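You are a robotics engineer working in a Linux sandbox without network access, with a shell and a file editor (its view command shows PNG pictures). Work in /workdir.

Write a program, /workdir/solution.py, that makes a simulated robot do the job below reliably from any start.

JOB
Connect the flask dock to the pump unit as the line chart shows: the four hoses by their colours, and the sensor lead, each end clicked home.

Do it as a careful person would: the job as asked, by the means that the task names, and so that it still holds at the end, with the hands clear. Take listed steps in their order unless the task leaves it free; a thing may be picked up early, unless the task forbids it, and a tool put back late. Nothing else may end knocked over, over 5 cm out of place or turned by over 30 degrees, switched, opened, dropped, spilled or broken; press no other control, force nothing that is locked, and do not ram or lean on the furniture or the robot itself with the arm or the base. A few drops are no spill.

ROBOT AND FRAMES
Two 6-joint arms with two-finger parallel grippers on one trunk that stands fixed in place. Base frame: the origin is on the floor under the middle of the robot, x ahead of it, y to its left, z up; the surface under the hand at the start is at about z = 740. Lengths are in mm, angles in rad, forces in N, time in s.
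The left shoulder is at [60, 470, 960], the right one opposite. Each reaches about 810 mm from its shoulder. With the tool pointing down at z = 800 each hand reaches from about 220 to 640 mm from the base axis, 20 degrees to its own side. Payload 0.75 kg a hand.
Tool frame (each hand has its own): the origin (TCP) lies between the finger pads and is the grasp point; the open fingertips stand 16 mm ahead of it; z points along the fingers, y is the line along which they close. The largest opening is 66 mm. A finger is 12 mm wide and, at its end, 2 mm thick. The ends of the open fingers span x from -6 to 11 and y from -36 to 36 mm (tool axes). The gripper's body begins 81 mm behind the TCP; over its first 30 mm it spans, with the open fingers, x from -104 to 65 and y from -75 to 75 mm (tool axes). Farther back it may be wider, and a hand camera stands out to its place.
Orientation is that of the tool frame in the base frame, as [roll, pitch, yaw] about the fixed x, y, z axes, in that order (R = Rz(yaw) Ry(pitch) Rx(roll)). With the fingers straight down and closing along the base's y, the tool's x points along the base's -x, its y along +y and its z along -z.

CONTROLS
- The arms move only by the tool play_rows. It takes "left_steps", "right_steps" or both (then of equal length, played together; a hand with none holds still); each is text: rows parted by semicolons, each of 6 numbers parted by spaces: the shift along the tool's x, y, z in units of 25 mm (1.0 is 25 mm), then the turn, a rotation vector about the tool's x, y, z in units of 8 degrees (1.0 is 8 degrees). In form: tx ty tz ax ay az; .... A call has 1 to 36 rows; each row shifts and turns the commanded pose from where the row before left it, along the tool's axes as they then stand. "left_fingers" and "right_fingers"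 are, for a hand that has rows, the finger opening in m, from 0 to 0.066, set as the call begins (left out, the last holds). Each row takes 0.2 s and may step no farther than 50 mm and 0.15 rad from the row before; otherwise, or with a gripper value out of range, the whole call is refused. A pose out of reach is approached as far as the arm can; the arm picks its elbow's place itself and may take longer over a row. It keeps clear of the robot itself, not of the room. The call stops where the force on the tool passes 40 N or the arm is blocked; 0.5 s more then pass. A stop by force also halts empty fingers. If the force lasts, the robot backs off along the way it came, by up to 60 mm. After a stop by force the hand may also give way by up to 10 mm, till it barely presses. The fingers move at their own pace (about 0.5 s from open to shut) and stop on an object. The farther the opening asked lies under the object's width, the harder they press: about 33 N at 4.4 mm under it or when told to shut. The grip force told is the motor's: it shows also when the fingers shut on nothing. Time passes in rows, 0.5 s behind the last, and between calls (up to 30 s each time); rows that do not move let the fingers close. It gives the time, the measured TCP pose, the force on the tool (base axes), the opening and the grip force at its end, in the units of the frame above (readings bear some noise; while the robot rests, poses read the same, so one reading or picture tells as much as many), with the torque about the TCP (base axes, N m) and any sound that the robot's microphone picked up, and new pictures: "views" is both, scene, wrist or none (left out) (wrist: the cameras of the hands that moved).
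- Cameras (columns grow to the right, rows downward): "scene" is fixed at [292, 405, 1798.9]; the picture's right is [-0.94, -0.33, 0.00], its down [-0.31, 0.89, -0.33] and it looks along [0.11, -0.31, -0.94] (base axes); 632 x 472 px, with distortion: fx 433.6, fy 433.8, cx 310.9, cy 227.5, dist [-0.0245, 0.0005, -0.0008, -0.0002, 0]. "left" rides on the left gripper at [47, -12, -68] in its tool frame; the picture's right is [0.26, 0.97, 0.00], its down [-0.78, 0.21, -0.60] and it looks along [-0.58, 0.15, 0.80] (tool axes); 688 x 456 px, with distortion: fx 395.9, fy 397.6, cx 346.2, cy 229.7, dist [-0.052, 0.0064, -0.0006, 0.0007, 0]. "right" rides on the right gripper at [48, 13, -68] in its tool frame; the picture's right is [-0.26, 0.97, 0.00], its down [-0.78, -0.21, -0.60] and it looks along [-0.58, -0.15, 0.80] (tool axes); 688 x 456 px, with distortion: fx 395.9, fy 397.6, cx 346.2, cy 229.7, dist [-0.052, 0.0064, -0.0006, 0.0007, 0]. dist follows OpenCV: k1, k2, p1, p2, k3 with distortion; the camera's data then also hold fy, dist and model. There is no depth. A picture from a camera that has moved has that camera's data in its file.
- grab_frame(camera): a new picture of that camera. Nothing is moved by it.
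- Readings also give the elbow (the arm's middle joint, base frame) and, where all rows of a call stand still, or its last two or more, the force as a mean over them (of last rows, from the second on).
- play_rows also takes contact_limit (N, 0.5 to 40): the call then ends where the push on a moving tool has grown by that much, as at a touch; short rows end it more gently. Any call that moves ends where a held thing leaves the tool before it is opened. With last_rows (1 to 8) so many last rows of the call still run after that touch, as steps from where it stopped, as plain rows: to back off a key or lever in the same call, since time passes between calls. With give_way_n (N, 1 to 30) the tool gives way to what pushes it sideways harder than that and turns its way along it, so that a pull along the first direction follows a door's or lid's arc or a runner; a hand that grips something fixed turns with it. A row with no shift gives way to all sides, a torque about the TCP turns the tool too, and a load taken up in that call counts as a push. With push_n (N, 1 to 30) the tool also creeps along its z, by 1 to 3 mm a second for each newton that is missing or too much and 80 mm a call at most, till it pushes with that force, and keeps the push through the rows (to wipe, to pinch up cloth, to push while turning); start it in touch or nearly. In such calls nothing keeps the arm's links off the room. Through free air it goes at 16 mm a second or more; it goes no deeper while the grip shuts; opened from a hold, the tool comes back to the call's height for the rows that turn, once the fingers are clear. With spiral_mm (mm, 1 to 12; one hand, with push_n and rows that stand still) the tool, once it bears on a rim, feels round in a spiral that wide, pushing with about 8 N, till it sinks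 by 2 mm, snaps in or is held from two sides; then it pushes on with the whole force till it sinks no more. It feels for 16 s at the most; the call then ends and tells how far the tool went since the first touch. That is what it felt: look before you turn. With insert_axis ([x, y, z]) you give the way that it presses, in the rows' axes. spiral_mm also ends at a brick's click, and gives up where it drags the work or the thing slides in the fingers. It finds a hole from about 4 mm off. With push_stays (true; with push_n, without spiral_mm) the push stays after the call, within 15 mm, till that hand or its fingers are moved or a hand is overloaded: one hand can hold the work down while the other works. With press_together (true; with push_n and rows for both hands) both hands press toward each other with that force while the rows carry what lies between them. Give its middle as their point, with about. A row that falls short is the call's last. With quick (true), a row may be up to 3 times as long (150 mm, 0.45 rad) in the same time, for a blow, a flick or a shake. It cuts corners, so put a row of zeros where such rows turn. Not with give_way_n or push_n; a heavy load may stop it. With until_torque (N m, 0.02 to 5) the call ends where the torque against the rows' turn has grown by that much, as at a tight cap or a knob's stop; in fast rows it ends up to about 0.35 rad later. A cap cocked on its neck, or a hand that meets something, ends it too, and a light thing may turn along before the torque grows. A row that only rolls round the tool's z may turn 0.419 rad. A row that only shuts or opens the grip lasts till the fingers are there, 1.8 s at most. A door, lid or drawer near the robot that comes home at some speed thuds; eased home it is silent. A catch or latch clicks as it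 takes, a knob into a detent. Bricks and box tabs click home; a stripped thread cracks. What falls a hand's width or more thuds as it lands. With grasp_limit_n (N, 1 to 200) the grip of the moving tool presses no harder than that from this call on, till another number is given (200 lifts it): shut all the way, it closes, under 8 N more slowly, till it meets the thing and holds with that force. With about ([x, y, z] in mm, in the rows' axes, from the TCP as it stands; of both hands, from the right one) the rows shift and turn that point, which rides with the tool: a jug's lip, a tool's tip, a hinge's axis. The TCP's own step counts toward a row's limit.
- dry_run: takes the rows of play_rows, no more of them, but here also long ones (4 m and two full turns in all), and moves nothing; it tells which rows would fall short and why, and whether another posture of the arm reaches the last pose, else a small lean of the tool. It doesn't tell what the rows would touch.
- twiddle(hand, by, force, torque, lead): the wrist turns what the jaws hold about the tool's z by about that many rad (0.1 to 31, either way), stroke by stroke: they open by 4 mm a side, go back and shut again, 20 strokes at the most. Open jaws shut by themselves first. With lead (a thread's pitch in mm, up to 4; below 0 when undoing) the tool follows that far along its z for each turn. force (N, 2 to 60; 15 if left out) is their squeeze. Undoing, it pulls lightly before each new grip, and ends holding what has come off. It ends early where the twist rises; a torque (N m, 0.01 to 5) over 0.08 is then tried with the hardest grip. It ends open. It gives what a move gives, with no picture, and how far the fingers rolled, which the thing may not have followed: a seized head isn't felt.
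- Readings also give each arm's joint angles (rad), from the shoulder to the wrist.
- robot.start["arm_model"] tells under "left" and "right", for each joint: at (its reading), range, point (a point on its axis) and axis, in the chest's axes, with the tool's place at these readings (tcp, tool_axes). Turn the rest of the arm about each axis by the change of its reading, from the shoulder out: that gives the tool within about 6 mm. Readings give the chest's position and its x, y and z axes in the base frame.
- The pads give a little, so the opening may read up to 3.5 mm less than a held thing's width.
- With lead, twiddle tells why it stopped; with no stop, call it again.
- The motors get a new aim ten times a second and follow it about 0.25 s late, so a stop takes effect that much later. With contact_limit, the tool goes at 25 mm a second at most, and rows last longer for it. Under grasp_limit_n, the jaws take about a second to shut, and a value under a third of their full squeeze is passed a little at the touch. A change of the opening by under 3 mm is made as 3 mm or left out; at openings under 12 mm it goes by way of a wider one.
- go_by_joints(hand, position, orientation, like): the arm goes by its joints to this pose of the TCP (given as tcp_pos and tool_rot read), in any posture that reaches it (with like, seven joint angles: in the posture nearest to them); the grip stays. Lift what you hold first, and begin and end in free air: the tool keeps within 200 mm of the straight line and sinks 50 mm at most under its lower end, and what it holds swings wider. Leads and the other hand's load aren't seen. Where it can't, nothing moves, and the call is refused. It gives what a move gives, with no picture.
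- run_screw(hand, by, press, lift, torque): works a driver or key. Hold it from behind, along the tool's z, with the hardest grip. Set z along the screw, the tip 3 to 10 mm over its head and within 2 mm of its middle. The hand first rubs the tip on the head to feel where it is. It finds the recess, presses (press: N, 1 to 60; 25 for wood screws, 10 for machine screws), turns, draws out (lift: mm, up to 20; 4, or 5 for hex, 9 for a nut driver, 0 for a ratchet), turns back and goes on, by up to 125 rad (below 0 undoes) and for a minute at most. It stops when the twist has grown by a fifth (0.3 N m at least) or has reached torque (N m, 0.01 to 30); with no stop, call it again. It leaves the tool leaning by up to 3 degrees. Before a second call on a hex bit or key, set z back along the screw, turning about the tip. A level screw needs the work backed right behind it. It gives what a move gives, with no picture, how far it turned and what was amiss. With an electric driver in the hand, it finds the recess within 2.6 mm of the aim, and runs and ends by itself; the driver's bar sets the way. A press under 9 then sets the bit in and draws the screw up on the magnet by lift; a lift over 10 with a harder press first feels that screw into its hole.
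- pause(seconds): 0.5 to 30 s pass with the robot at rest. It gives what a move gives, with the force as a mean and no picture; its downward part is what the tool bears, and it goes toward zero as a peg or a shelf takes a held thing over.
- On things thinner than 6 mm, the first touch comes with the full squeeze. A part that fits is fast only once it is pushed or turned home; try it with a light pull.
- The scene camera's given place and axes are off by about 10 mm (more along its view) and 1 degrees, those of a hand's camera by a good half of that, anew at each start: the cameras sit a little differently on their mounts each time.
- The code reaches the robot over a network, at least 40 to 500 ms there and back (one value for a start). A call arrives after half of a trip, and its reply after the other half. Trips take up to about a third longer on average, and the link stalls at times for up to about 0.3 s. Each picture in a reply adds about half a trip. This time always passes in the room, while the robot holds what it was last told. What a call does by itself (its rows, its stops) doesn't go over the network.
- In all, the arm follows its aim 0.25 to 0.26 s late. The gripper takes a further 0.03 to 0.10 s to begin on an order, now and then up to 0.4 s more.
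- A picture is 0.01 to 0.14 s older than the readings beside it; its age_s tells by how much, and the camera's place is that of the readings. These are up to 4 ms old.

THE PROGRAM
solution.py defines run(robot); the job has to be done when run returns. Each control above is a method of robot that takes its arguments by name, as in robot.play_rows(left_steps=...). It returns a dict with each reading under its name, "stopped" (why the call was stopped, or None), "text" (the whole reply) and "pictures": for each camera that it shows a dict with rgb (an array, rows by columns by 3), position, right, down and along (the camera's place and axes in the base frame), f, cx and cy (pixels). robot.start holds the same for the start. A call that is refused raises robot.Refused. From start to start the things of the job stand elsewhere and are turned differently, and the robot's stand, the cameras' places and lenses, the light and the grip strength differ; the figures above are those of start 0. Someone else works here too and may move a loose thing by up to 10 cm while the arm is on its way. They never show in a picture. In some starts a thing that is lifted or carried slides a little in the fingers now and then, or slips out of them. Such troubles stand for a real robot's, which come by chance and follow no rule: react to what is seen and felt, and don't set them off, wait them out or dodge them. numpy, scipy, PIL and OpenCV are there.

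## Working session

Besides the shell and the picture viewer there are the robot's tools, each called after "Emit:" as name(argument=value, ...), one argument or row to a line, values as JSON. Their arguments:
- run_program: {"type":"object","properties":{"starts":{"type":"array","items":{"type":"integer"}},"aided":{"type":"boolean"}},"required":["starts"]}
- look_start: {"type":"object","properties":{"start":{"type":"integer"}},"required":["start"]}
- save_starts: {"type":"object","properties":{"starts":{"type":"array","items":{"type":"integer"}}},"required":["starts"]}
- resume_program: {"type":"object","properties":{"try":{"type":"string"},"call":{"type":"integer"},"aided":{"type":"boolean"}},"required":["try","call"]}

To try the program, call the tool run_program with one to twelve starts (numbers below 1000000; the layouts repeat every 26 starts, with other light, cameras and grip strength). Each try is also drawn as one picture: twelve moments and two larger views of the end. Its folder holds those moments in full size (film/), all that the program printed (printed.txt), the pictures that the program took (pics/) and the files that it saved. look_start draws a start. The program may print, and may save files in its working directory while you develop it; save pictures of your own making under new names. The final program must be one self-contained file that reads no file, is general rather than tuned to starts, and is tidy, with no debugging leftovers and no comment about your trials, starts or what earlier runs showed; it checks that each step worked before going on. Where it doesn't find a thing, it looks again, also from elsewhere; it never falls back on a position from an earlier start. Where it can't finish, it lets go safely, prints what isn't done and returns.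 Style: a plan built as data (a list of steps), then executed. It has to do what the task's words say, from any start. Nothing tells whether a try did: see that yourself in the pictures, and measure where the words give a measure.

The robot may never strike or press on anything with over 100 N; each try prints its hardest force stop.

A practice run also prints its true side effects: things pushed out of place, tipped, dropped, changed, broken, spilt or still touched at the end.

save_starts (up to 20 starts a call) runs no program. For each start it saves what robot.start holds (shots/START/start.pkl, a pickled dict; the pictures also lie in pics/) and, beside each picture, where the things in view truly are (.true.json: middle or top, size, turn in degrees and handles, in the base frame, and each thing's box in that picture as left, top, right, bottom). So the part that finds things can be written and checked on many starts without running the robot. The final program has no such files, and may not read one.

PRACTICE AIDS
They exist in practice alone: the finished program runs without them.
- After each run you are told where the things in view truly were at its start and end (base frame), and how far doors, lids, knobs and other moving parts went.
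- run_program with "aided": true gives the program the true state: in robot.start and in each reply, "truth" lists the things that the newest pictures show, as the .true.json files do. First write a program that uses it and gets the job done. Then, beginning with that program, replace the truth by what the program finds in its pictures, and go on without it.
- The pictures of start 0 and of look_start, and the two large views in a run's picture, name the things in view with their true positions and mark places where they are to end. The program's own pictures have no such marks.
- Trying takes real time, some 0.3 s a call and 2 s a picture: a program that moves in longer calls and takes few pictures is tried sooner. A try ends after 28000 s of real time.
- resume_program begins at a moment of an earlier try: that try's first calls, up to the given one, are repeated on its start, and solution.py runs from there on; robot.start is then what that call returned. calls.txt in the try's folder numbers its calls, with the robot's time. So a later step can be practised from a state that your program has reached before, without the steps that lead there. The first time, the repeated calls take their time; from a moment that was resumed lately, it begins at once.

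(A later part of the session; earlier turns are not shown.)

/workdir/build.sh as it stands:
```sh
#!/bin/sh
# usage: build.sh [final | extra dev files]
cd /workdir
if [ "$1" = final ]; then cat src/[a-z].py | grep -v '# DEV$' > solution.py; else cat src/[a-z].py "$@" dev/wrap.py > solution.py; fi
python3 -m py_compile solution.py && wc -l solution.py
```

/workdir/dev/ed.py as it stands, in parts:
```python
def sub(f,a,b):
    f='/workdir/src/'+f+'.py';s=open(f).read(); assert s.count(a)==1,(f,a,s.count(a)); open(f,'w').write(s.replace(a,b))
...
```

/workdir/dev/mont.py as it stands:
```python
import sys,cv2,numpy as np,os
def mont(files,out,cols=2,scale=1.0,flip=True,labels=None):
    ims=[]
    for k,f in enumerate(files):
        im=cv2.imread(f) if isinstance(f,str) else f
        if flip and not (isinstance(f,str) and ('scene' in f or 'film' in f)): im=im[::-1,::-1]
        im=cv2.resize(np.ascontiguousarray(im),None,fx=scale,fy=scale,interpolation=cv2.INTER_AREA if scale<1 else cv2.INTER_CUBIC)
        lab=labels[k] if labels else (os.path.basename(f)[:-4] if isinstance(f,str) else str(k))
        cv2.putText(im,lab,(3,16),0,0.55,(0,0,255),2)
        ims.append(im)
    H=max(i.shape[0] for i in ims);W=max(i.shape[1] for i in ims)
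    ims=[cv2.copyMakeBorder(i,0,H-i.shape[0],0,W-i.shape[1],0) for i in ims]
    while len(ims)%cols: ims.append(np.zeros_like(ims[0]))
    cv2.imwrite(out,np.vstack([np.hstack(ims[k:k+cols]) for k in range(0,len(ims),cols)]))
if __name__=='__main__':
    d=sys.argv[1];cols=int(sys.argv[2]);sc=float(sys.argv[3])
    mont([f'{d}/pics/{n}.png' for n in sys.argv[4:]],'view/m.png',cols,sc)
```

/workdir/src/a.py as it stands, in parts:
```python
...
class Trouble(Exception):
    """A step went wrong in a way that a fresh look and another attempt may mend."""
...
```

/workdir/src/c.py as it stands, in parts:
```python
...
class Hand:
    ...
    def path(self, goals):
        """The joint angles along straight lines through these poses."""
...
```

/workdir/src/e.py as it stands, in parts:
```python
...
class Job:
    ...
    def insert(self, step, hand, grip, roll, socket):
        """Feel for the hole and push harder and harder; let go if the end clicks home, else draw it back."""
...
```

```bash
cd /workdir && cat src/e.py
```

```text
# --------------------------------------------------------------------------- the work

class Job:
    TABLE = grid(np.arange(160, 680, 4), np.arange(-700, 900, 4), [TABLE_Z + 3]).reshape(130, 400, 3)
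    STATIONS = ([shift(300, y, 1040) @ leaning(-20) for y in (70, 230, 390, 550, -70, -230, -390)]
                + [shift(280, y, 980) @ spin(z=-y / 12) @ leaning(-15) for y in (30, 300, 620, -30, -300, -520)])
    CARRY_Z = 812
    ATTEMPTS = 12
    PUSHES = (1.2, 12, 0), (1.8, 18, 1), (2.4, 23, 2), (1.2, 28, 3)     # search radius, force, wiggle in degrees

    def __init__(self, robot):
        self.robot = robot
        self.hands = [Hand(robot, "left"), Hand(robot, "right")]
        self.busy = None                                    # the hand that is not parked
        self.units = {}
        self.ends = {step.colour: [] for step in PLAN}      # where loose ends were last seen
        self.clutter = np.full(self.TABLE.shape[:2], 0.3, np.float32)
        self.attempts = Counter()
        self.begun = set()                                  # steps whose end has been at its socket
        self.done = []

    def use(self, hand):
        if self.busy not in (None, hand):
            self.busy.park()
        self.busy = hand
        return hand

    def socket(self, step):
        return self.units[step.unit] @ shift(y=UNITS[step.unit].sockets[step.socket])

    def home(self, step):
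        return self.socket(step) @ shift(x=-shape_of(step.colour).front)

    def loose_count(self, colour):
        return sum(step.colour == colour and step not in self.done for step in PLAN)

    # ---- what is in the way

    def obstacles(self):
        """The fixed things, as pairs of a frame and a box in it."""
        boxes = []
        for name, frame in self.units.items():
            width = UNITS[name].right, UNITS[name].left
            boxes += [(frame, box((0, 130), width, (-45, FACE_TOP))),
                      (frame, box((28, 85), width, (0, FACE_TOP + 19)))]
        return boxes + [(self.socket(step), box((-42, 0), (-9, 9), (-9, 9))) for step in self.done]

    def room(self, tool, opening):
        """The least distance that the gripper would have to spare at this pose."""
        points, needs = gripper(opening)
        points = place(tool, points)
        spare = np.min([distances(points, *obstacle) for obstacle in self.obstacles()], axis=0) - needs
        return min(spare.min(), (points[:, 2] - TABLE_Z - 2 * needs)[needs > 3].min())

    def insertion_roll(self, hand, step, grip, near=0):
        """The least roll with which this hand can push the end home in this grip, or None."""
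        if is_firm(grip):
            for roll in sorted(span(36, 6), key=lambda roll: abs(roll - near)):
                tool = tool_for(self.home(step), grip, roll)
                if hand.at_ease(tool) and self.room(tool, loose(shape_of(step.colour))) > 1:
                    return roll
        return None

    def grasps(self, step, end, hands):
        """The ways to take this end, each with its cost, the best first."""
        shape, options = shape_of(step.colour), []
        for hand, flip, lean, roll in product(hands, (0, 180), (32, 22, 11, 0, -11, -22), span(42, 7)):
            grip = grip_for(shape, lean, roll, flip)
            tool = tool_for(end, grip, roll)
            if not hand.at_ease(tool):
                continue
            room = min(self.room(each, loose(shape)) for each in (tool, hover_for(end, grip, roll)))
            if room > -5:
                second = None if lean < 20 else self.insertion_roll(hand, step, grip)
                body = max(0, 172 - place(tool, gripper(0)[0])[:, 0].min())
                cost = abs(roll) + abs(lean - 22) + flip / 12 + 20 * max(0, 2 - room) + 2 * body
                options.append((cost + (80 if second is None else abs(second)), Grasp(hand, grip, roll)))
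        return sorted(options, key=lambda option: option[0])

    # ---- finding the ends

    def note(self, view):
        """Bring the loose ends and the clutter on the table up to date."""
        mask = view.unhidden([place(frame @ shift(x=10), corners) for frame, corners in self.obstacles()])
        pixels = view.project(self.TABLE)
        shades = np.max([view.shade(colour) for colour in self.ends], axis=0)
        self.clutter = np.where(sample(mask, pixels) > 0.99, sample(shades, pixels), self.clutter)
        for colour, known in self.ends.items():
            count = self.loose_count(colour)
            found = find_ends(view, colour, mask) if count else []
            unseen = [end for end in known
                      if sample(mask, view.project(place(end, box((-35, 20), (-15, 15), (0,))))).min() < 1
                      and all(norm(between(end, other)[:3]) > 40 for other in found)]
            self.ends[colour] = (found + unseen)[:count]
            say('   ends', colour, *[(np.round(e[:3, 3]).astype(int).tolist(), round(heading(e))) for e in found]) if found else 0  # DEV

    def survey(self, station):
        self.note(self.use(self.hands[int(station[1, 3] < 0)]).look_from(station))

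    def end_for(self, step):
        """Of a hose's loose ends, the left one goes to the dock and the right one to the pump."""
        choose = max if step.unit == "dock" else min
        return choose(self.ends[step.colour], key=lambda end: end[1, 3], default=None)

    def find(self, step):
        stale = self.ends[step.colour]
        last = self.end_for(step)
        y = (self.socket(step) if last is None else last)[1, 3]
        for station in sorted(self.STATIONS, key=lambda station: (-station[2, 3], abs(station[1, 3] - y))):
            self.survey(station)
            end = self.end_for(step)
            if len(self.ends[step.colour]) == self.loose_count(step.colour) and not any(end is old for old in stale):
                break
        if end is None:
            raise Trouble(f"no loose {step.colour} end is to be seen")
        return end

    # ---- taking an end and laying it down

    def choose_grasp(self, step, end):
        for _, grasp in self.grasps(step, end, self.hands)[:20]:
            hand, grip, roll = grasp
            if hand.can_go(shift(z=50) @ hover_for(end, grip, roll), tool_for(end, grip, roll)):
                return grasp
        raise Trouble("neither hand can get at the end")

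    def pick(self, step, end, grasp):
        """Take the end off the table, and return its pose as it lay."""
        hand, grip, roll = grasp
        shape = shape_of(step.colour)
        hover = hover_for(end, grip, roll)
        self.use(hand).go(shift(z=50) @ hover, hover, opening=loose(shape))
        for search, height, within in ((20, 22, 6), (5, 11, 1.6)):
            view = hand.look()
            offsets = grid(span(search, 1.5), span(search, 1.5), span(4, 2))
            end, support = fit_end(view, step.colour, end, [5, 5, 4, 0.01, 3, 6], view.unhidden(), offsets)
            say('   hover', end[:3, 3], '%.0f' % heading(end), 'pitch %.0f' % np.degrees(end[2, 0]), 'support %.2f' % support, _truth(end))  # DEV
            if support < 0.5:
                raise Trouble("the end does not lie where it was seen")
            hand.settle(tool_for(end, grip, roll, height), within)
        free = hand.force[2]
        for height in (1.5, -0.5, -2.5):
            hand.press(tool_for(end, grip, roll, height))
            if hand.force[2] > max(free, 2) + 3:
                break
        hand.set_fingers(0)
        self.ends[step.colour] = [other for other in self.ends[step.colour] if norm(between(end, other)[:3]) > 30]
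        if not holds(hand, shape):
            raise Trouble(f"the fingers shut to {hand.opening} mm, which is not the sleeve")
        return end

    def carry(self, hand, grip, roll, goal):
        """Take the held end clear of the units' faces, and then to the goal."""
        end = hand.tool @ grip
        clear = min(frame[0, 3] for frame in self.units.values()) - 70
        raised = shift(min(0, clear - end[0, 3]), 0, self.CARRY_Z - end[2, 3]) @ hand.tool
        above = shift(min(0, clear - goal[0, 3]), 0, self.CARRY_Z - goal[2, 3]) @ tool_for(goal, grip, roll)
        hand.go(raised, above, tool_for(goal, grip, roll))

    def free_spot(self, step, hand, grip, roll):
        """A bare place on the table, from which the end can be taken in a firm grip."""
        shape, end, socket = shape_of(step.colour), hand.tool @ grip, self.socket(step)
        clutter = cv2.GaussianBlur(self.clutter, (0, 0), 2)
        probes = grid(span(24, 8), span(12, 6), [0])
        spots = []
        for gap, y, turn in grid(np.arange(105, 220, 12), end[1, 3] + span(240, 15), span(120, 15)):
            spot = shift(socket[0, 3] - gap, y, TABLE_Z + shape.radius) @ spin(z=turn)
            cells = (place(spot, probes) - self.TABLE[0, 0])[:, 1::-1] / 4
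            way = between(end, spot)
            spots.append((600 * sample(clutter, cells).mean() + 0.5 * norm(way[:3]) + 35 * norm(way[3:])
                          + 0.1 * abs(y - socket[1, 3]) + 0.1 * abs(turn), spot))
        firm = grip_for(shape, 22)
        takers = [each for each in self.hands if self.insertion_roll(each, step, firm) is not None] or self.hands
        for _, spot in sorted(spots, key=lambda spot: spot[0]):
            tool = tool_for(spot, grip, roll)
            if (hand.at_ease(tool) and self.room(tool, loose(shape)) > 0
                    and any(each.at_ease(tool_for(spot, firm, 0)) for each in takers) and hand.can_go(tool)):
                return spot
        raise Trouble("there is no room to lay the end down")

    def lay(self, step, hand, grip, roll):
        spot = self.free_spot(step, hand, grip, roll)
        say('   lay at', spot[:3, 3], '%.0f' % heading(spot))  # DEV
        self.carry(hand, grip, roll, shift(z=12) @ spot)
        hand.press(tool_for(shift(z=3) @ spot, grip, roll))
        hand.set_fingers(loose(shape_of(step.colour)))
        hand.go(tool_for(spot, grip, roll, 70))
        self.ends[step.colour].insert(0, spot)

    # ---- plugging in

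    def measure_socket(self, view, step, guess, leeway, search, end=None):
        """The socket's pose in a picture, in which an end may stand before it; None if it is not made out."""
        unit = UNITS[step.unit]
        outline = face_outline(unit) - [0, unit.sockets[step.socket], 0, 0, 0, 0]
        solids = [] if end is None else end_solids(end, shape_of(step.colour))
        for other in self.done:
            solids += end_solids(guess @ inverse(self.socket(step)) @ self.home(other), shape_of(other.colour))[::2]
        field, mask = view.field("brass"), view.unhidden(solids) * view.clear_of_others("yellow")
        start = best_offset(view, field, mask, guess, outline, grid(*[span(half, 1.5) for half in search]))
        socket, hits = fit(view, field, mask, outline, start, leeway, guess)
        say('   socket', socket[:3, 3], np.degrees(between(self.socket(step), socket)[3:]), 'hits %d/%d' % (hits.sum(), len(hits)))  # DEV
        return socket if hits.sum() > 20 and hits.mean() > 0.4 else None

    def sight(self, step, hand, grip, roll, height=12):
        """The socket's pose as the empty hand sees it from where it plugs the end in, and that picture."""
        station = tool_for(self.socket(step) @ shift(x=-62, z=height), grip, roll)
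        above = shift(x=-40, z=72 - height) @ station
        self.use(hand).go(above, station, opening=66)
        view = hand.look()
        hand.go(above)
        socket = self.measure_socket(view, step, self.socket(step), [15, 15, 15, 2, 2, 2], (15, 15, 15))
        if socket is None:
            raise Trouble("the socket is not to be made out")
        return socket, view

    def align(self, step, hand, grip, roll, sighted):
        """Bring the tip right before the socket's mouth; return the grip, the roll and the socket's pose."""
        shape, socket = shape_of(step.colour), sighted
        for _ in range(5):
            view = hand.look()
            grip = measure_grip(view, step.colour, grip)
            roll = self.insertion_roll(hand, step, grip, roll)
            if roll is None:
                raise Trouble("the end has slid in the fingers")
            seen = self.measure_socket(view, step, sighted, [0.02, 1, 1, 0.01, 0.01, 0.01], (0, 3, 3), hand.tool @ grip)
            socket = socket if seen is None else seen
            miss = between(socket, hand.tool @ grip @ shift(x=shape.tip))
            say('   miss', miss[:3], np.degrees(miss[4:]), _truth(hand.tool @ grip, step, -miss[0]))  # DEV
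            if miss[0] > -6 and norm(miss[1:3]) < 1.2 and norm(miss[4:]) < np.radians(1.5):
                break
            hand.settle(tool_for(socket @ shift(x=-shape.tip - 4), grip, roll), 1.2)
        return grip, roll, socket

    def insert(self, step, hand, grip, roll, socket):
        """Feel for the hole and push harder and harder; let go if the end clicks home, else draw it back."""
        shape = shape_of(step.colour)

        def tool_with_tip(at, pitch=0, yaw=0):
            return tool_for(socket @ pose(at) @ spin(y=pitch, z=yaw) @ shift(x=-shape.tip), grip, roll)

        def tip():
            return place(inverse(socket) @ hand.tool @ grip, [shape.tip, 0, 0])

        def search(radius):
            depth = max(tip()[0], 0) + 2
            points = [*circle(depth, radius, 8), (depth, 0, 0)]
            hand.press(*map(tool_with_tip, points), load=hand.yielding(socket, 4))
            tell('searched')  # DEV

        def push(force, wiggle):
            turns = [*circle(0, wiggle, 4)[:, 1:], (0, 0)]
            with suppress(Trouble):
                hand.press(*[tool_with_tip(tip() + [4, 0, 0], *turn) for turn in turns],
                           load=hand.yielding(socket, force), ease=(0, 0))
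            tell('pushed %d' % force)  # DEV

        def tell(what):  # DEV
            m = between(socket, hand.tool @ grip @ shift(x=shape.tip))  # DEV
            say('   ', what, m[:3], np.degrees(m[3:]), _truth(hand.tool @ grip, step, 0))  # DEV

        self.begun.add(step)
        if tip()[0] < 0:
            hand.press(tool_with_tip((0, 0, 0)), tool_with_tip((6, 0, 0)))
            tell('entered')  # DEV
        for radius, force, wiggle in self.PUSHES:
            if tip()[0] < 3:
                search(radius)
            if tip()[0] > 3 or norm(tip()[1:]) < 2:
                push(force, wiggle)
            if "snap" in hand.heard or hand.stopped:
                break
        if "snap" not in hand.heard:
            hand.press(tool_with_tip((-20, 0, 0)))
            return
        self.done.append(step)
        push(min(force + 2, 25), 0)
        hand.press(tool_with_tip(tip() - [1.5, 0, 0]))
        tell('relaxed')  # DEV
        hand.set_fingers(loose(shape))
        hand.go(tool_for(socket @ shift(x=-shape.front - 3), grip, roll, 25),
                tool_for(socket @ shift(x=-70), grip, roll, 90))

    def plug_in(self, step, hand, grip, roll, sighted):
        self.carry(hand, grip, roll, sighted @ shift(x=-shape_of(step.colour).tip - 20))
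        for _ in range(2):
            grip, roll, socket = self.align(step, hand, grip, roll, sighted)
            self.insert(step, hand, grip, roll, socket)
            if step in self.done:
                return
        raise Trouble("the end did not click home")

    # ---- the steps of the plan

    def inspect(self, step):
        """Look at a socket. Return a grasp for an end in it, the socket's pose, and the end's or None."""
        shape = shape_of(step.colour)
        grip = grip_for(shape, 22)
        grasps = [Grasp(hand, grip, self.insertion_roll(hand, step, grip)) for hand in self.hands]
        grasps = [grasp for grasp in grasps if grasp.roll is not None]
        if not grasps:
            raise Trouble("neither hand can get at the socket")
        grasp = min(grasps, key=lambda grasp: abs(grasp.roll) + 5 * (grasp.hand is not self.busy))
        socket, view = self.sight(step, *grasp, height=35)
        offsets = grid(np.arange(-16, 1), [0], [0])
        end, support = fit_end(view, step.colour, socket @ shift(x=-shape.front), [6, 0.2, 0.2, 0.01, 4, 4],
                               view.unhidden(), offsets)
        say('   inspected', *step, between(socket @ shift(x=-shape.front), end)[:3], 'support %.2f' % support, _truth(end))  # DEV
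        return grasp, socket, end if support > 0.4 else None

    def check(self, step):
        """Strike a step off the done ones unless its end is seen to sit home."""
        _, socket, end = self.inspect(step)
        if end is None or between(socket, end)[0] < -shape_of(step.colour).front - 3.8:
            self.done.remove(step)
            raise Trouble("the end does not sit home")

    def push_further(self, step):
        """If the end sticks in its socket, take it there and push it home. Returns whether it stuck there."""
        grasp, socket, end = self.inspect(step)
        if end is None:
            return False
        hand, grip, roll = grasp
        self.pick(step, end, grasp)
        with self.holding(step, grasp):
            self.insert(step, hand, measure_grip(hand.look(), step.colour, grip, 4), roll, socket)
        return True

    def attempt(self, step):
        """Plug the step's end in, or else lay it where that can be done."""
        if step in self.begun and self.push_further(step):
            return
        end = self.find(step)
        hand, grip, roll = grasp = self.choose_grasp(step, end)
        say('   grasp', hand.name, 'roll', roll, _grip(grip))  # DEV
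        second = self.insertion_roll(hand, step, grip)
        socket = None if second is None else self.sight(step, hand, grip, second)[0]
        end = self.pick(step, end, grasp)
        with self.holding(step, grasp):
            hand.go(tool_for(end, grip, roll, 30))
            grip = measure_grip(hand.look(), step.colour, grip, 4)
            second = self.insertion_roll(hand, step, grip)
            say('   insertion roll', second)  # DEV
            if socket is not None and second is not None:
                self.plug_in(step, hand, grip, second, socket)

    @contextmanager
    def holding(self, step, grasp):
        """Whatever comes of it, an end that is not plugged in is laid down again."""
        try:
            yield
        finally:
            if step not in self.done and holds(grasp.hand, shape_of(step.colour)):
                self.lay(step, *grasp)

    def guarded(self, action, step):
        try:
            action(step)
        except Trouble as trouble:
            print(f"{step.colour} to {step.socket}: {trouble}")
            say('TROUBLE', trouble)  # DEV
            self.busy.withdraw()

    def covers(self, step):
        """How many loose ends of other steps would come to lie under this step's hose."""
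        ends = [self.end_for(other) for other in self.pending() if other != step]
        places = [place(inverse(self.socket(step)), end[:3, 3]) for end in ends if end is not None]
        return sum(x > -170 and abs(y) < (45 if x < -60 else 85) for x, y, _ in places)

    def urgency(self, step):
        """A step that keeps failing waits, and so does the lead. Ends close before a face go first, and no
        hose is laid over a loose end. Else what is begun is finished, or that end is taken which pushes
        its hose least."""
        end, unit = self.end_for(step), UNITS[step.unit]
        rank = self.attempts[step] // 4, step.colour == "black"
        if end is None:
            return rank, np.inf
        x, y, _ = place(inverse(self.units[step.unit]), end[:3, 3])
        gap = min(-x, 50) if unit.right - 40 < y < unit.left + 40 else 50
        inward = (y - unit.sockets[step.socket]) * (1 if step.unit == "dock" else -1)
        return rank, gap, self.covers(step), not self.attempts[step], self.loose_count(step.colour) > 1, inward

    def pending(self):
        return [step for step in PLAN if step not in self.done and self.attempts[step] < self.ATTEMPTS]

    def prepare(self):
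        for hand in self.hands:
            hand.reset_aim()
        self.hands[1].park()
        self.units = find_units(self.hands)
        for station in self.STATIONS[:7]:
            self.survey(station)

    def run(self):
        self.prepare()
        while self.pending():
            while self.pending():
                step = min(self.pending(), key=self.urgency)
                say('STEP', *step)  # DEV
                self.guarded(self.attempt, step)
                self.attempts[step] += 1
            for step in sorted(self.done, key=lambda step: self.socket(step)[1, 3]):
                self.guarded(self.check, step)


def run(robot):
    job = Job(robot)
    try:
        job.run()
    except Trouble as trouble:
        print(trouble)
    for hand in job.hands:
        hand.park()
    for step in PLAN:
        if step not in job.done:
            print(f"not done: the {step.colour} end to {step.socket} on the {step.unit}")
```

```bash
cd /workdir && cat dev/wrap.py dev/short.py dev/rp.py dev/ed.py; cat st; echo; cat sc; echo; cat si; echo; cat so; cat mkresume.py; ls; nproc
```

```text
# ---- development logging
import pickle as _pk, traceback as _tb, time as _tm
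_LOG = []; _OUT = []
np.set_printoptions(precision=1, suppress=True, linewidth=220)
def say(*a): _OUT.append(' '.join(str(x) for x in a))
def _grip(g):
    c = place(inverse(g), finger(0, 1)[0, 0])
    return 'at %s lean %.1f yaw %.1f corner %.1f %.1f' % (g[:3, 3], np.degrees(np.arctan2(g[2, 0], -g[0, 0])), np.degrees(g[1, 0]), c[0], c[2])
_ANC = None
def _truth(end, step=None, gap=0):
    T = _P.truth
    if not T: return ''
    T = [t for t in (T['things'] if isinstance(T, dict) else T) if t['name'] in ('hose coupling', 'sensor plug')]
    if not T: return ''
    t = min(T, key=lambda t: norm(np.array(t['centre']) - end[:3, 3]))
    return 'TRUE %s tilt %s' % (np.array(t['centre']).astype(int).tolist(), t.get('tilt'))
class _Stop(BaseException): pass
class _Proxy:
    def __init__(s, robot): s._r = robot; s.start = robot.start; s.Refused = robot.Refused; s.n = _N0; s.truth = None
    def __getattr__(s, name):
        f = getattr(s._r, name)
        def call(**kw):
            s.n += 1
            if s.n > _N0 + globals().get('_MAXN', 900): raise _Stop()
            r = f(**kw)
            d = {k: v for k, v in r.items() if k != 'pictures'}
            d['pictures'] = {k: dict(p, rgb=cv2.imencode('.png', p['rgb'])[1]) for k, p in r.get('pictures', {}).items()}
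            if 'truth' in r: s.truth = r['truth']
            who = [x.name for x in _tb.extract_stack()[:-1] if x.name not in ('play', 'call', '<module>', 'run', '_run', 'wrapped', '<listcomp>', '_run_code', '_run_module_as_main', 'go', 'attempt', '_attempt2', 'guarded')][-2:]
            _LOG.append(dict(n=s.n, call=name, kw=kw, r=d, who=who))
            h = 'left' if any(k.startswith('left') for k in kw) or 'left' in kw.values() else 'right'
            if name == 'dry_run': say(s.n, 'dry', h[0], r['text'][:110].replace('\n', ' '))
            elif name == 'grab_frame': say(s.n, 'PIC', h[0], '/'.join(who))
            else: say(s.n, '/'.join(who), h[0], 't%.0f' % r['clock'], np.array(r[h + '_tcp_pos']), 'F', np.round(r[h + '_ft_force']).astype(int), 'op', r[h + '_opening'], r.get('heard', ''), (r['stopped'] or '')[:150], *[v for k, v in r.items() if 'first touch' in k])
            return r
        return call
import copy as _cp
_STATES = {}
def _dump(job):
    d = {k: v for k, v in vars(job).items() if k not in ('robot', 'hands', 'busy', 'done', 'begun', 'attempts')}
    d['done'] = [tuple(x) for x in job.done]; d['busy'] = job.hands.index(job.busy) if job.busy else None
    d['begun'] = [tuple(x) for x in job.begun]; d['attempts'] = {tuple(k): v for k, v in job.attempts.items()}
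    d['hands'] = [{k: v for k, v in vars(h).items() if k != 'robot'} for h in job.hands]
    _STATES[_P.n] = _pk.dumps(d)
_attempt = Job.attempt
def _attempt2(self, step):
    _dump(self); say('   checkpoint', _P.n); return _attempt(self, step)
Job.attempt = _attempt2
_N0 = globals().get('_N0', 0)
if _N0:
    import base64 as _b64, zlib as _zl
    def _init(self, robot):
        d = _pk.loads(_zl.decompress(_b64.b64decode(_STATE))); self.robot = robot; self.hands = []
        for hd in d.pop('hands'):
            h = Hand.__new__(Hand); vars(h).update(hd); h.robot = robot; self.hands.append(h)
        vars(self).update(d); self.done = [Step(*x) for x in self.done]; self.begun = {Step(*x) for x in self.begun}; self.attempts = Counter({Step(*k): v for k, v in self.attempts.items()})
        self.busy = None if self.busy is None else self.hands[self.busy]
    Job.__init__ = _init; Job.prepare = lambda self: None
_run = run
def run(robot):
    p = _Proxy(robot); globals()['_P'] = p
    st = dict(robot.start); st['pictures'] = {k: dict(q, rgb=cv2.imencode('.png', q['rgb'])[1]) for k, q in st.get('pictures', {}).items()}
    _LOG.append(dict(n=0, call='start', kw={}, r=st, who=[]))
    try: _run(p)
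    except _Stop: say('CUT OFF'); print('CUT OFF')
    except BaseException:
        say(_tb.format_exc()); raise
    finally:
        _pk.dump(_LOG, open('log.pkl', 'wb')); _pk.dump(_STATES, open('states.pkl', 'wb')); open('out.txt', 'w').write('\n'.join(_OUT) + '\n')

_MAXN = 750
from off import *
import re
from collections import Counter
class Run:
    def __init__(s,run):
        s.run=run;s.L={l['n']:l for l in pickle.load(open(f'runs/{run}/log.pkl','rb'))};s.S=pickle.load(open(f'runs/{run}/states.pkl','rb'))
        s.lines=open(f'runs/{run}/out.txt').read().split('\n');s.seed=int(run.split('start')[1].split('_')[0])%26
    def job(s,n):
        k=max([k for k in s.S if k<=n] or [min(s.S)]);d=pickle.loads(s.S[k]);J=Job.__new__(Job);J.hands=[]
        for hd in d.pop('hands'):
            h=Hand.__new__(Hand);vars(h).update(hd);J.hands.append(h)
        vars(J).update(d);J.done=[Step(*x) for x in J.done];J.busy=None;J.begun={Step(*x) for x in d.get('begun',[])};J.attempts=Counter();return J
    def view(s,n,J=None):
        J=J or s.job(n);l=s.L[n];name=l['kw']['camera'];h=J.hands[name=='right']
        m=max(k for k in s.L if k<n and s.L[k]['call'] in('play_rows','go_by_joints','start') and name+'_tcp_pos' in s.L[k]['r']);h.read(s.L[m]['r'])
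        p=dict(l['r']['pictures'][name]);p['rgb']=cv2.imdecode(p['rgb'],1);h.refine(camera_pose(p)@inverse(h.told_mount));v=View(h,p);v.truth=things(l['r']);v.n=n;return v
    def pics(s,a=0,b=1e9,who=''): return [n for n,l in s.L.items() if l['call']=='grab_frame' and a<n<=b and who in '/'.join(l['who'])]
    def attempts(s):
        ks=sorted(s.S)+[1e9];st=[[x for x in PLAN if ' '.join(x)==l[5:]][0] for l in s.lines if l.startswith('STEP')]
        return list(zip(st,ks,ks[1:]))
    def true_socket(s,step):
        Y={'FILTER':212,'HOUSE':157,'VALLEY':102,'HIGHLAND':47,'TAP 1':-103,'TAP 2':-158,'TAP 3':-213,'TAP 4':-268,'SENSOR':-325.5}
        return np.array([ANC[s.seed][0],ANC[s.seed][1]+Y[step.socket],785.2])
def near(v,p):
    T=[t for t in v.truth if t['name'] in('hose coupling','sensor plug')]
    return min(T,key=lambda t:norm(np.array(t['centre'])-p)) if T else None
def quiet(): S.say=lambda *a:None
def sub(f,a,b):
    f='/workdir/src/'+f+'.py';s=open(f).read(); assert s.count(a)==1,(f,a,s.count(a)); open(f,'w').write(s.replace(a,b))
def cut(f,a,b,new):
    f='/workdir/src/'+f+'.py';s=open(f).read(); i=s.index(a); j=s.index(b,i) if b else len(s); open(f,'w').write(s[:i]+new+s[j:])
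#!/bin/sh
# st RUN: one line per attempt
awk '/^STEP/{if(s)print s; s=$2" "$4$5; next} /checkpoint/{s=s" @"$2} /   grasp/{s=s" "substr($2,1,1)" roll "$4; for(i=1;i<=NF;i++) if($i=="lean") s=s" lean "int($(i+1))} /   hover/{h=$0; sub(/ pitch.*/,"",h); sub(/ *hover/,"",h); gsub(/\.[0-9]?/,"",h); gsub(/ +/," ",h); if(s!~/\[/) s=s h} /searched/{s=s" S"} /pushed/{s=s" p"$2} /snap/{s=s" !"} /lay at/{h=$0; gsub(/\.[0-9]?/,"",h); gsub(/ +/," ",h); s=s h} /insertion roll None/{s=s" NOROLL"} /^TROUBLE/{s=s" "substr($0,1,75)} /inspected/{for(i=1;i<=NF;i++) if($i=="support") s=s" I"$(i+1)} END{print s}' /workdir/runs/$1/out.txt

#!/bin/sh
# sc RUN CHECKPOINT [pattern]: the log of one attempt
awk -v c="$2" '/checkpoint/{p=($2==c)} p' /workdir/runs/$1/out.txt | grep -vE "PIC|dry . every|survey/look|use/park|  ends" | grep -E "${3:-.}" | sed -E 's/stopped in row [0-9]+ \([a-z]+ hand\): //; s/; the commanded.*//; s/ +/ /g' | cut -c1-125

#!/bin/sh
# si RUN: one line per step of the insertion
awk '/^STEP/{n++} n>=1' /workdir/runs/$1/out.txt | grep -E "^STEP|TROUBLE|   grasp|entered|searched|pushed|relaxed|snap|stopped|lay at|Error|insertion roll None" | sed -E 's/stopped in row [0-9]+ \([a-z]+ hand\): //; s/; the commanded.*//; s/ +/ /g' | cut -c1-130

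#!/bin/sh
# so RUN [from to]: step log without survey noise
awk '/^STEP/{n++} n>=1' /workdir/runs/$1/out.txt | grep -vE "^   ends|PIC|dry . every|survey/look|use/park|^  File|^    " | sed -n "${2:-1},${3:-70}p" | sed -E 's/stopped in row [0-9]+ \([a-z]+ hand\): //; s/; the commanded.*//; s/ +/ /g' | cut -c1-150
import sys,pickle,base64,zlib
S=pickle.load(open(f'/workdir/runs/{sys.argv[1]}/states.pkl','rb'));n=int(sys.argv[2])
open('/workdir/dev/resume.py','w').write(f"\n_N0 = {n}\n_STATE = {base64.b64encode(zlib.compress(S[n]))!r}\n")
__pycache__
build.sh
dev
mkresume.py
pics
runs
sc
shots
si
so
solution.py
src
src_old1
st
start0
stats.py
view
2
```

```bash
cd /workdir && python3 - <<'E'
import sys; sys.path.insert(0,'dev')
from ed import *
sub('e',"if support < 0.5:\n                raise Trouble(\"the end does not lie","if support < 0.35:\n                raise Trouble(\"the end does not lie")
E
./build.sh dev/short.py
```

```text
1250 solution.py
```

Emit:
run_program(
  starts=[4,0],
  aided=true,
)

```text
start 4: the program ran to its end; ended at 1492 s after 750 calls; force stops 0; side effects: none; picture: runs/025_start4/film.png
truly, at the start (base frame, mm): red hose middle [445.0, 213.0, 743.0]; hose coupling middle [464.0, 510.0, 748.0], turned -4.0 degrees; hose coupling middle [430.0, -84.0, 748.0], turned -3.0 degrees; green hose middle [306.0, 0.0, 743.0]; hose coupling middle [268.0, 295.0, 748.0], turned -170.0 degrees; hose coupling middle [344.0, -294.0, 748.0], turned -5.0 degrees; blue hose middle [360.0, 119.0, 743.0]; hose coupling middle [342.0, 416.0, 748.0], turned -175.0 degrees; hose coupling middle [378.0, -177.0, 748.0], turned -164.0 degrees; yellow hose middle [414.0, 121.0, 744.0]; hose coupling middle [412.0, 418.0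, 748.0], turned -178.0 degrees; hose coupling middle [417.0, -177.0, 749.0], turned -47.0 degrees; sensor lead middle [471.0, -5.0, 745.0]; sensor plug middle [437.0, -156.0, 747.0], turned -1.0 degrees; line chart middle [775.0, 88.0, 918.0], turned -91.0 degrees
truly, at the end (base frame, mm): red hose middle [357.0, 167.0, 760.0]; hose coupling middle [499.0, 305.0, 785.0], turned -89.0 degrees; hose coupling middle [499.0, 45.0, 785.0], turned -91.0 degrees; green hose middle [357.0, 131.0, 764.0]; hose coupling middle [499.0, 195.0, 785.0], turned -89.0 degrees; hose coupling middle [499.0, -10.0, 785.0], turned -92.0 degrees; blue hose middle [388.0, 142.0, 765.0]; hose coupling middle [499.0, 360.0, 785.0], turned 66.0 degrees; hose coupling middle [499.0, -65.0, 785.0], turned -91.0 degrees; yellow hose middle [400.0, 108.0, 743.0]; hose coupling middle [403.0, 405.0, 749.0], turned -1.0 degrees; hose coupling middle [389.0, -188.0, 749.0], turned -4.0 degrees; sensor lead middle [471.0, -25.0, 757.0]; sensor plug middle [496.0, -178.0, 785.0], turned 91.0 degrees; hot tag middle [490.0, -700.0, 765.0], turned -96.0 degrees
yellow to VALLEY: no loose yellow end is to be seen
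yellow to VALLEY: no loose yellow end is to be seen
yellow to VALLEY: no loose yellow end is to be seen
yellow to VALLEY: no loose yellow end is to be seen
yellow to TAP 4: no loose yellow end is to be seen
yellow to TAP 4: no loose yellow end is to be seen
yellow to TAP 4: no loose yellow end is to be seen
yellow to TAP 4: no loose yellow end is to be seen
yellow to VALLEY: no loose yellow end is to be seen
yellow to VALLEY: no loose yellow end is to be seen
CUT OFF

start 0: the program ran to its end; ended at 881 s after 450 calls; force stops 2, the hardest at 40 N; side effects: none; picture: runs/025_start0/film.png
truly, at the start (base frame, mm): red hose middle [445.0, -16.0, 745.0]; hose coupling middle [548.0, 263.0, 748.0], turned 162.0 degrees; hose coupling middle [358.0, -299.0, 748.0], turned -13.0 degrees; green hose middle [344.0, 193.0, 745.0]; hose coupling middle [382.0, 486.0, 748.0], turned -9.0 degrees; blue hose middle [463.0, 14.0, 743.0]; hose coupling middle [472.0, 311.0, 748.0], turned 179.0 degrees; hose coupling middle [450.0, -283.0, 748.0], turned -178.0 degrees; yellow hose middle [305.0, 0.0, 743.0]; hose coupling middle [273.0, 293.0, 748.0], turned -170.0 degrees; hose coupling middle [340.0, -292.0, 748.0], turned -1.0 degrees; sensor lead middle [504.0, -68.0, 743.0]; sensor plug middle [503.0, -301.0, 747.0], turned -174.0 degrees
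truly, at the end (base frame, mm): red hose middle [403.0, 127.0, 759.0]; hose coupling middle [549.0, 255.0, 785.0], turned -74.0 degrees; hose coupling middle [549.0, -5.0, 785.0], turned -91.0 degrees; green hose middle [406.0, 77.0, 768.0]; hose coupling middle [549.0, 145.0, 785.0], turned -91.0 degrees; hose coupling middle [549.0, -60.0, 785.0], turned -90.0 degrees; blue hose middle [440.0, 92.0, 761.0]; hose coupling middle [549.0, 310.0, 785.0], turned 10.0 degrees; hose coupling middle [549.0, -115.0, 785.0], turned -95.0 degrees; yellow hose middle [428.0, 21.0, 764.0]; hose coupling middle [549.0, 200.0, 785.0], turned -88.0 degrees; hose coupling middle [549.0, -170.0, 785.0], turned -162.0 degrees; sensor lead middle [482.0, -61.0, 751.0]; sensor plug middle [546.0, -228.0, 785.0], turned 94.0 degrees
blue to TAP 3: the right hand fell short
```

```bash
cd /workdir; ./st 025_start4; echo; ./st 025_start0; grep -E "ends yellow" runs/025_start4/out.txt | head; grep -E "inspected" runs/025_start0/out.txt; head -60 runs/025_start4/out.txt | cut -c1-150
```

```text
blue FILTER @50 l roll 0 lean 22 [343 417 746] 94 p12 p18 ! p23 p25
green HIGHLAND @107 l roll 7 lean 22 [268 295 745] 97 p12 p18 ! p23 p25
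green TAP2 @143 r roll 0 lean 22 [ 340 -290 745 ] -79 p12 p18 ! p23 p25
red TAP1 @175 l roll 14 lean 22 [433 -82 748] -90 NOROLL lay at [383 -51 748] -90
red TAP1 @200 l roll 0 lean 22 [383 -53 747] -97 p12 ! p18 p20
red HOUSE @234 l roll 0 lean 22 [476 534 748] 80 p12 p18 ! p23 p25
yellow VALLEY @264 TROUBLE no loose yellow end is to be seen
yellow VALLEY @299 TROUBLE no loose yellow end is to be seen
yellow VALLEY @335 TROUBLE no loose yellow end is to be seen
yellow VALLEY @371 TROUBLE no loose yellow end is to be seen
blue TAP3 @407 r roll 0 lean 22 [ 370 -125 746] -73 S p12 p18 p23 ! p28 p25
yellow TAP4 @440 TROUBLE no loose yellow end is to be seen
yellow TAP4 @477 TROUBLE no loose yellow end is to be seen
yellow TAP4 @515 TROUBLE no loose yellow end is to be seen
yellow TAP4 @553 TROUBLE no loose yellow end is to be seen
black SENSOR @591 r roll 7 lean 22 [ 439 -159 745 ] -83 S p12 ! p18 p20
yellow VALLEY @647 TROUBLE no loose yellow end is to be seen
yellow VALLEY @683 TROUBLE no loose yellow end is to be seen
yellow VALLEY @719

red HOUSE @50 l roll -28 lean 22 [549 259 748] 72 NOROLL lay at [446 112 748] 45
red HOUSE @72 l roll 0 lean 22 [445 125 747] 53 p12 p18 ! p23 p25
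red TAP1 @102 r roll 0 lean 22 [ 377 -222 748] -78 p12 ! p18 p20
yellow TAP4 @132 r roll 0 lean 22 [ 347 -278 748] -79 p12 ! p18 p20
yellow VALLEY @183 l roll 7 lean 22 [263 286 746] 95 p12 p18 ! p23 p25
blue FILTER @213 l roll 0 lean 22 [473 308 747] 88 p12 p18 ! p23 p25
blue TAP3 @241 r roll 0 lean 22 [ 449 -187 749] -77 p12 p18 ! p23 p25 TROUBLE the right hand fell short
green TAP2 @278 l roll 7 lean 22 [368 -90 746] -99 NOROLL lay at [349 -45 748] -75
green TAP2 @301 l roll 0 lean 22 [351 -54 746] -100 NOROLL lay at [373 -85 748] -90
green TAP2 @322 r roll 0 lean 22 [371 -83 748] -91 p12 ! p18 p20
green HIGHLAND @352 l roll 0 lean 22 [391 431 747] 79 p12 p18 ! p23 p25
black SENSOR @388 r roll 14 lean 22 [ 502 -302 749] -84 p12 ! p18 p20 I0.98 I1.00 I1.00 I1.00 I1.00 I1.00 I0.99 I1.00 I1.00
   ends yellow ([406, 410, 745], 82)
   inspected black pump SENSOR [-1.6 -0.  -0. ] support 0.98 TRUE [546, -228, 785] tilt 91
   inspected yellow pump TAP 4 [-2.3  0.  -0.1] support 1.00 TRUE [549, -170, 785] tilt 91
   inspected blue pump TAP 3 [-1.9  0.2 -0.1] support 1.00 TRUE [549, -115, 785] tilt 90
   inspected green pump TAP 2 [-1.8 -0.  -0.1] support 1.00 TRUE [549, -60, 785] tilt 90
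   inspected red pump TAP 1 [-2.5  0.  -0.1] support 1.00 TRUE [549, -5, 785] tilt 91
   inspected green dock HIGHLAND [-2.   0.  -0.1] support 1.00 TRUE [549, 145, 785] tilt 90
   inspected yellow dock VALLEY [-2.   0.  -0.1] support 0.99 TRUE [549, 200, 785] tilt 90
   inspected red dock HOUSE [-2.2  0.  -0.1] support 1.00 TRUE [549, 255, 785] tilt 91
   inspected blue dock FILTER [-2.  -0.2 -0.1] support 1.00 TRUE [549, 310, 785] tilt 90
1 prepare/reset_aim l t1 [ 436.1  305.5 1030.7] F [0 0 2] op 66.1  
2 prepare/reset_aim r t2 [ 276.2  -89.4 1082.4] F [0 0 1] op 66.1  
3 park/press r t5 [ 300.  -401.1 1046.1] F [1 0 2] op 66.1  
4 look_from/press l t9 [317.   -0.8 927.4] F [-4  8 -2] op 66.1  
5 PIC l look_from/look
6 look_from/press l t12 [319.6 125.9 922.8] F [ 5 -5  0] op 66.1  
7 PIC l look_from/look
8 look_from/press l t14 [320.2 250.2 924.1] F [ 4 -4  0] op 66.1  
9 PIC l look_from/look
10 look_from/press l t17 [319.7 375.7 923.2] F [ 6 -2  0] op 66.1  
11 PIC l look_from/look
12 look_from/press l t19 [321.  499.1 926.2] F [-4  0 -1] op 66.1  
13 PIC l look_from/look
14 look_from/press l t24 [400.8 215.4 875.5] F [-3  4 -1] op 66.1  
15 PIC l look_from/look
16 look_from/press l t27 [379.7 279.3 876.6] F [ 4 -3 -2] op 66.1  
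17 PIC l look_from/look
18 look_from/press l t32 [418.4 371.2 874.4] F [-4  1  0] op 66.1  
19 PIC l look_from/look
20 park/press l t35 [ 301.3  400.2 1048.4] F [ 1  0 -3] op 66.1  
21 look_from/press r t39 [315.1   1.9 930.1] F [-4 -9 -2] op 66.1  
22 PIC r look_from/look
23 look_from/press r t42 [ 320.3 -124.9  922. ] F [ 3  6 -1] op 66.1  
24 PIC r look_from/look
25 look_from/press r t44 [ 321.1 -251.7  925.3] F [5 4 0] op 66.1  
26 PIC r look_from/look
27 look_from/press r t47 [ 318.6 -376.1  924.7] F [6 2 0] op 66.1  
28 PIC r look_from/look
29 look_from/press r t50 [ 320.6 -502.5  925.3] F [-4  1 -1] op 66.1  
30 PIC r look_from/look
31 look_from/press r t55 [367.3 -52.1 877.1] F [-2 -4  1] op 66.1  
32 PIC r look_from/look
33 look_from/press r t60 [ 410.5 -144.1  876.8] F [-5 -5 -1] op 66.1  
34 PIC r look_from/look
35 park/press r t63 [ 301.4 -401.  1051. ] F [ 2  1 -2] op 66.1  
36 look_from/press l t67 [ 298.4   72.  1036.2] F [-4  6 -3] op 66.1  
37 PIC l look_from/look
   ends green ([271, 293, 746], 97)
38 look_from/press l t71 [ 299.9  229.6 1035.4] F [ 5 -4  2] op 66.1  
39 PIC l look_from/look
   ends green ([269, 292, 744], 97)
40 look_from/press l t74 [ 300.6  390.8 1038.1] F [ 5 -2  1] op 66.1  
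41 PIC l look_from/look
   ends green ([268, 290, 744], 97)
   ends red ([464, 505, 747], 86)
   ends blue ([343, 411, 744], 93)
42 look_from/press l t78 [ 297.4  550.6 1037.4] F [-4 -2 -1] op 66.1  
43 PIC l look_from/look
   ends red ([464, 505, 747], 86)
44 park/press l t81 [ 303.7  402.2 1049.8] F [-4  2 -3] op 66.1  
45 look_from/press r t85 [ 297.6  -71.2 1042.5] F [-6 -7 -3] op 66.1  
46 PIC r look_from/look
   ends red ([429, -79, 748], -92)
47 look_from/press r t88 [ 295.4 -231.1 1038.6] F [5 2 1] op 66.1  
48 PIC r look_from/look
   ends green ([344, -290, 744], -83)
49 look_from/press r t91 [ 294.4 -388.9 1042.4] F [5 2 1] op 66.1  
50 PIC r look_from/look
STEP blue dock FILTER
   checkpoint 50
```

```bash
cd /workdir && cat dev/v.py dev/off.py; python3 dev/v.py 025_start4 41 48 39 46
```

```text
from rp import *
# v.py RUN n n n ... [cols scale]
R=Run(sys.argv[1]);ns=[int(x) for x in sys.argv[2:]];P=R.pics()
ns=[min(P,key=lambda p:abs(p-n-.1)) for n in ns]
show([draw(R.view(n)) for n in ns],3 if len(ns)>4 else 2,.62 if len(ns)>4 else .9,[str(n) for n in ns])
import sys,pickle,cv2,numpy as np,types,glob
sys.path.insert(0,'dev')
from mont import mont
np.set_printoptions(precision=1,suppress=True,linewidth=200)
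import os
S=types.ModuleType('S');S.say=print;S._grip=lambda g:'at %s lean %.1f yaw %.1f'%(g[:3,3],np.degrees(np.arctan2(g[2,0],-g[0,0])),np.degrees(g[1,0]));S._truth=lambda *a:'';exec(compile(''.join(open(f).read() for f in sorted(glob.glob('src/[a-z].py'))),'main','exec'),S.__dict__)
globals().update({k:v for k,v in S.__dict__.items() if not k.startswith('__')});_grip=S._grip
ANC={s:(560 if s in(0,25) else 510,{1:48,16:48,24:48,0:98,7:98,8:98,18:98,20:98,23:98,5:198,6:248}.get(s,148)) for s in range(26)}
def dec(r):
    for p in r.get('pictures',{}).values():
        if p['rgb'].ndim<3: p['rgb']=cv2.imdecode(p['rgb'],1)
    return r
def things(r):
    T=r.get('truth',[]);return T['things'] if isinstance(T,dict) else T
def loadrun(run):
    L=pickle.load(open(f'runs/{run}/log.pkl','rb'))
    rob=types.SimpleNamespace(start=dec(L[0]['r']))
    H={n:Hand(rob,n) for n in('left','right')};V={}
    for l in L[1:]:
        if l['call']=='dry_run':continue
        r=l['r']
        for h in H.values():
            if h.name+'_tcp_pos' in r: h.read(r)
        for n,p in dec(r)['pictures'].items():
            if n in H: H[n].refine(camera_pose(p)@inverse(H[n].told_mount));v=View(H[n],p);v.truth=things(r);v.n=l['n'];v.who=l['who'];V[l['n']]=v
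    return L,H,V
def draw(v,items=(),mask=None,img=None,gamma=.75,sc=1):
    im=v.rgb[...,::-1] if img is None else np.dstack([img]*3)*255
    im=(255*(np.clip(im,0,255)/255)**gamma).astype(np.uint8)
    im=cv2.resize(im,None,fx=sc,fy=sc,interpolation=cv2.INTER_CUBIC)
    if mask is not None:
        cs,_=cv2.findContours((mask>.5).astype(np.uint8),cv2.RETR_LIST,cv2.CHAIN_APPROX_NONE);cv2.drawContours(im,[((c+.5)*sc).astype(np.int32) for c in cs],-1,(255,0,255),1)
    for fr,ol in items:
        px,n=trace(v,fr,ol)
        for p,q in zip((px+.5)*sc-.5,n):
            if np.abs(p).max()<5000: cv2.line(im,tuple(np.round(p*16).astype(int)),tuple(np.round((p+q*2)*16).astype(int)),(255,255,0),1,cv2.LINE_AA,4)
    return np.ascontiguousarray(im[::-1,::-1])
def show(ims,cols,sc=1,labels=None): mont(ims,'view/m.png',cols,sc,flip=False,labels=labels)
RUNS=sorted(os.path.basename(p) for p in glob.glob('runs/018_*'))
```

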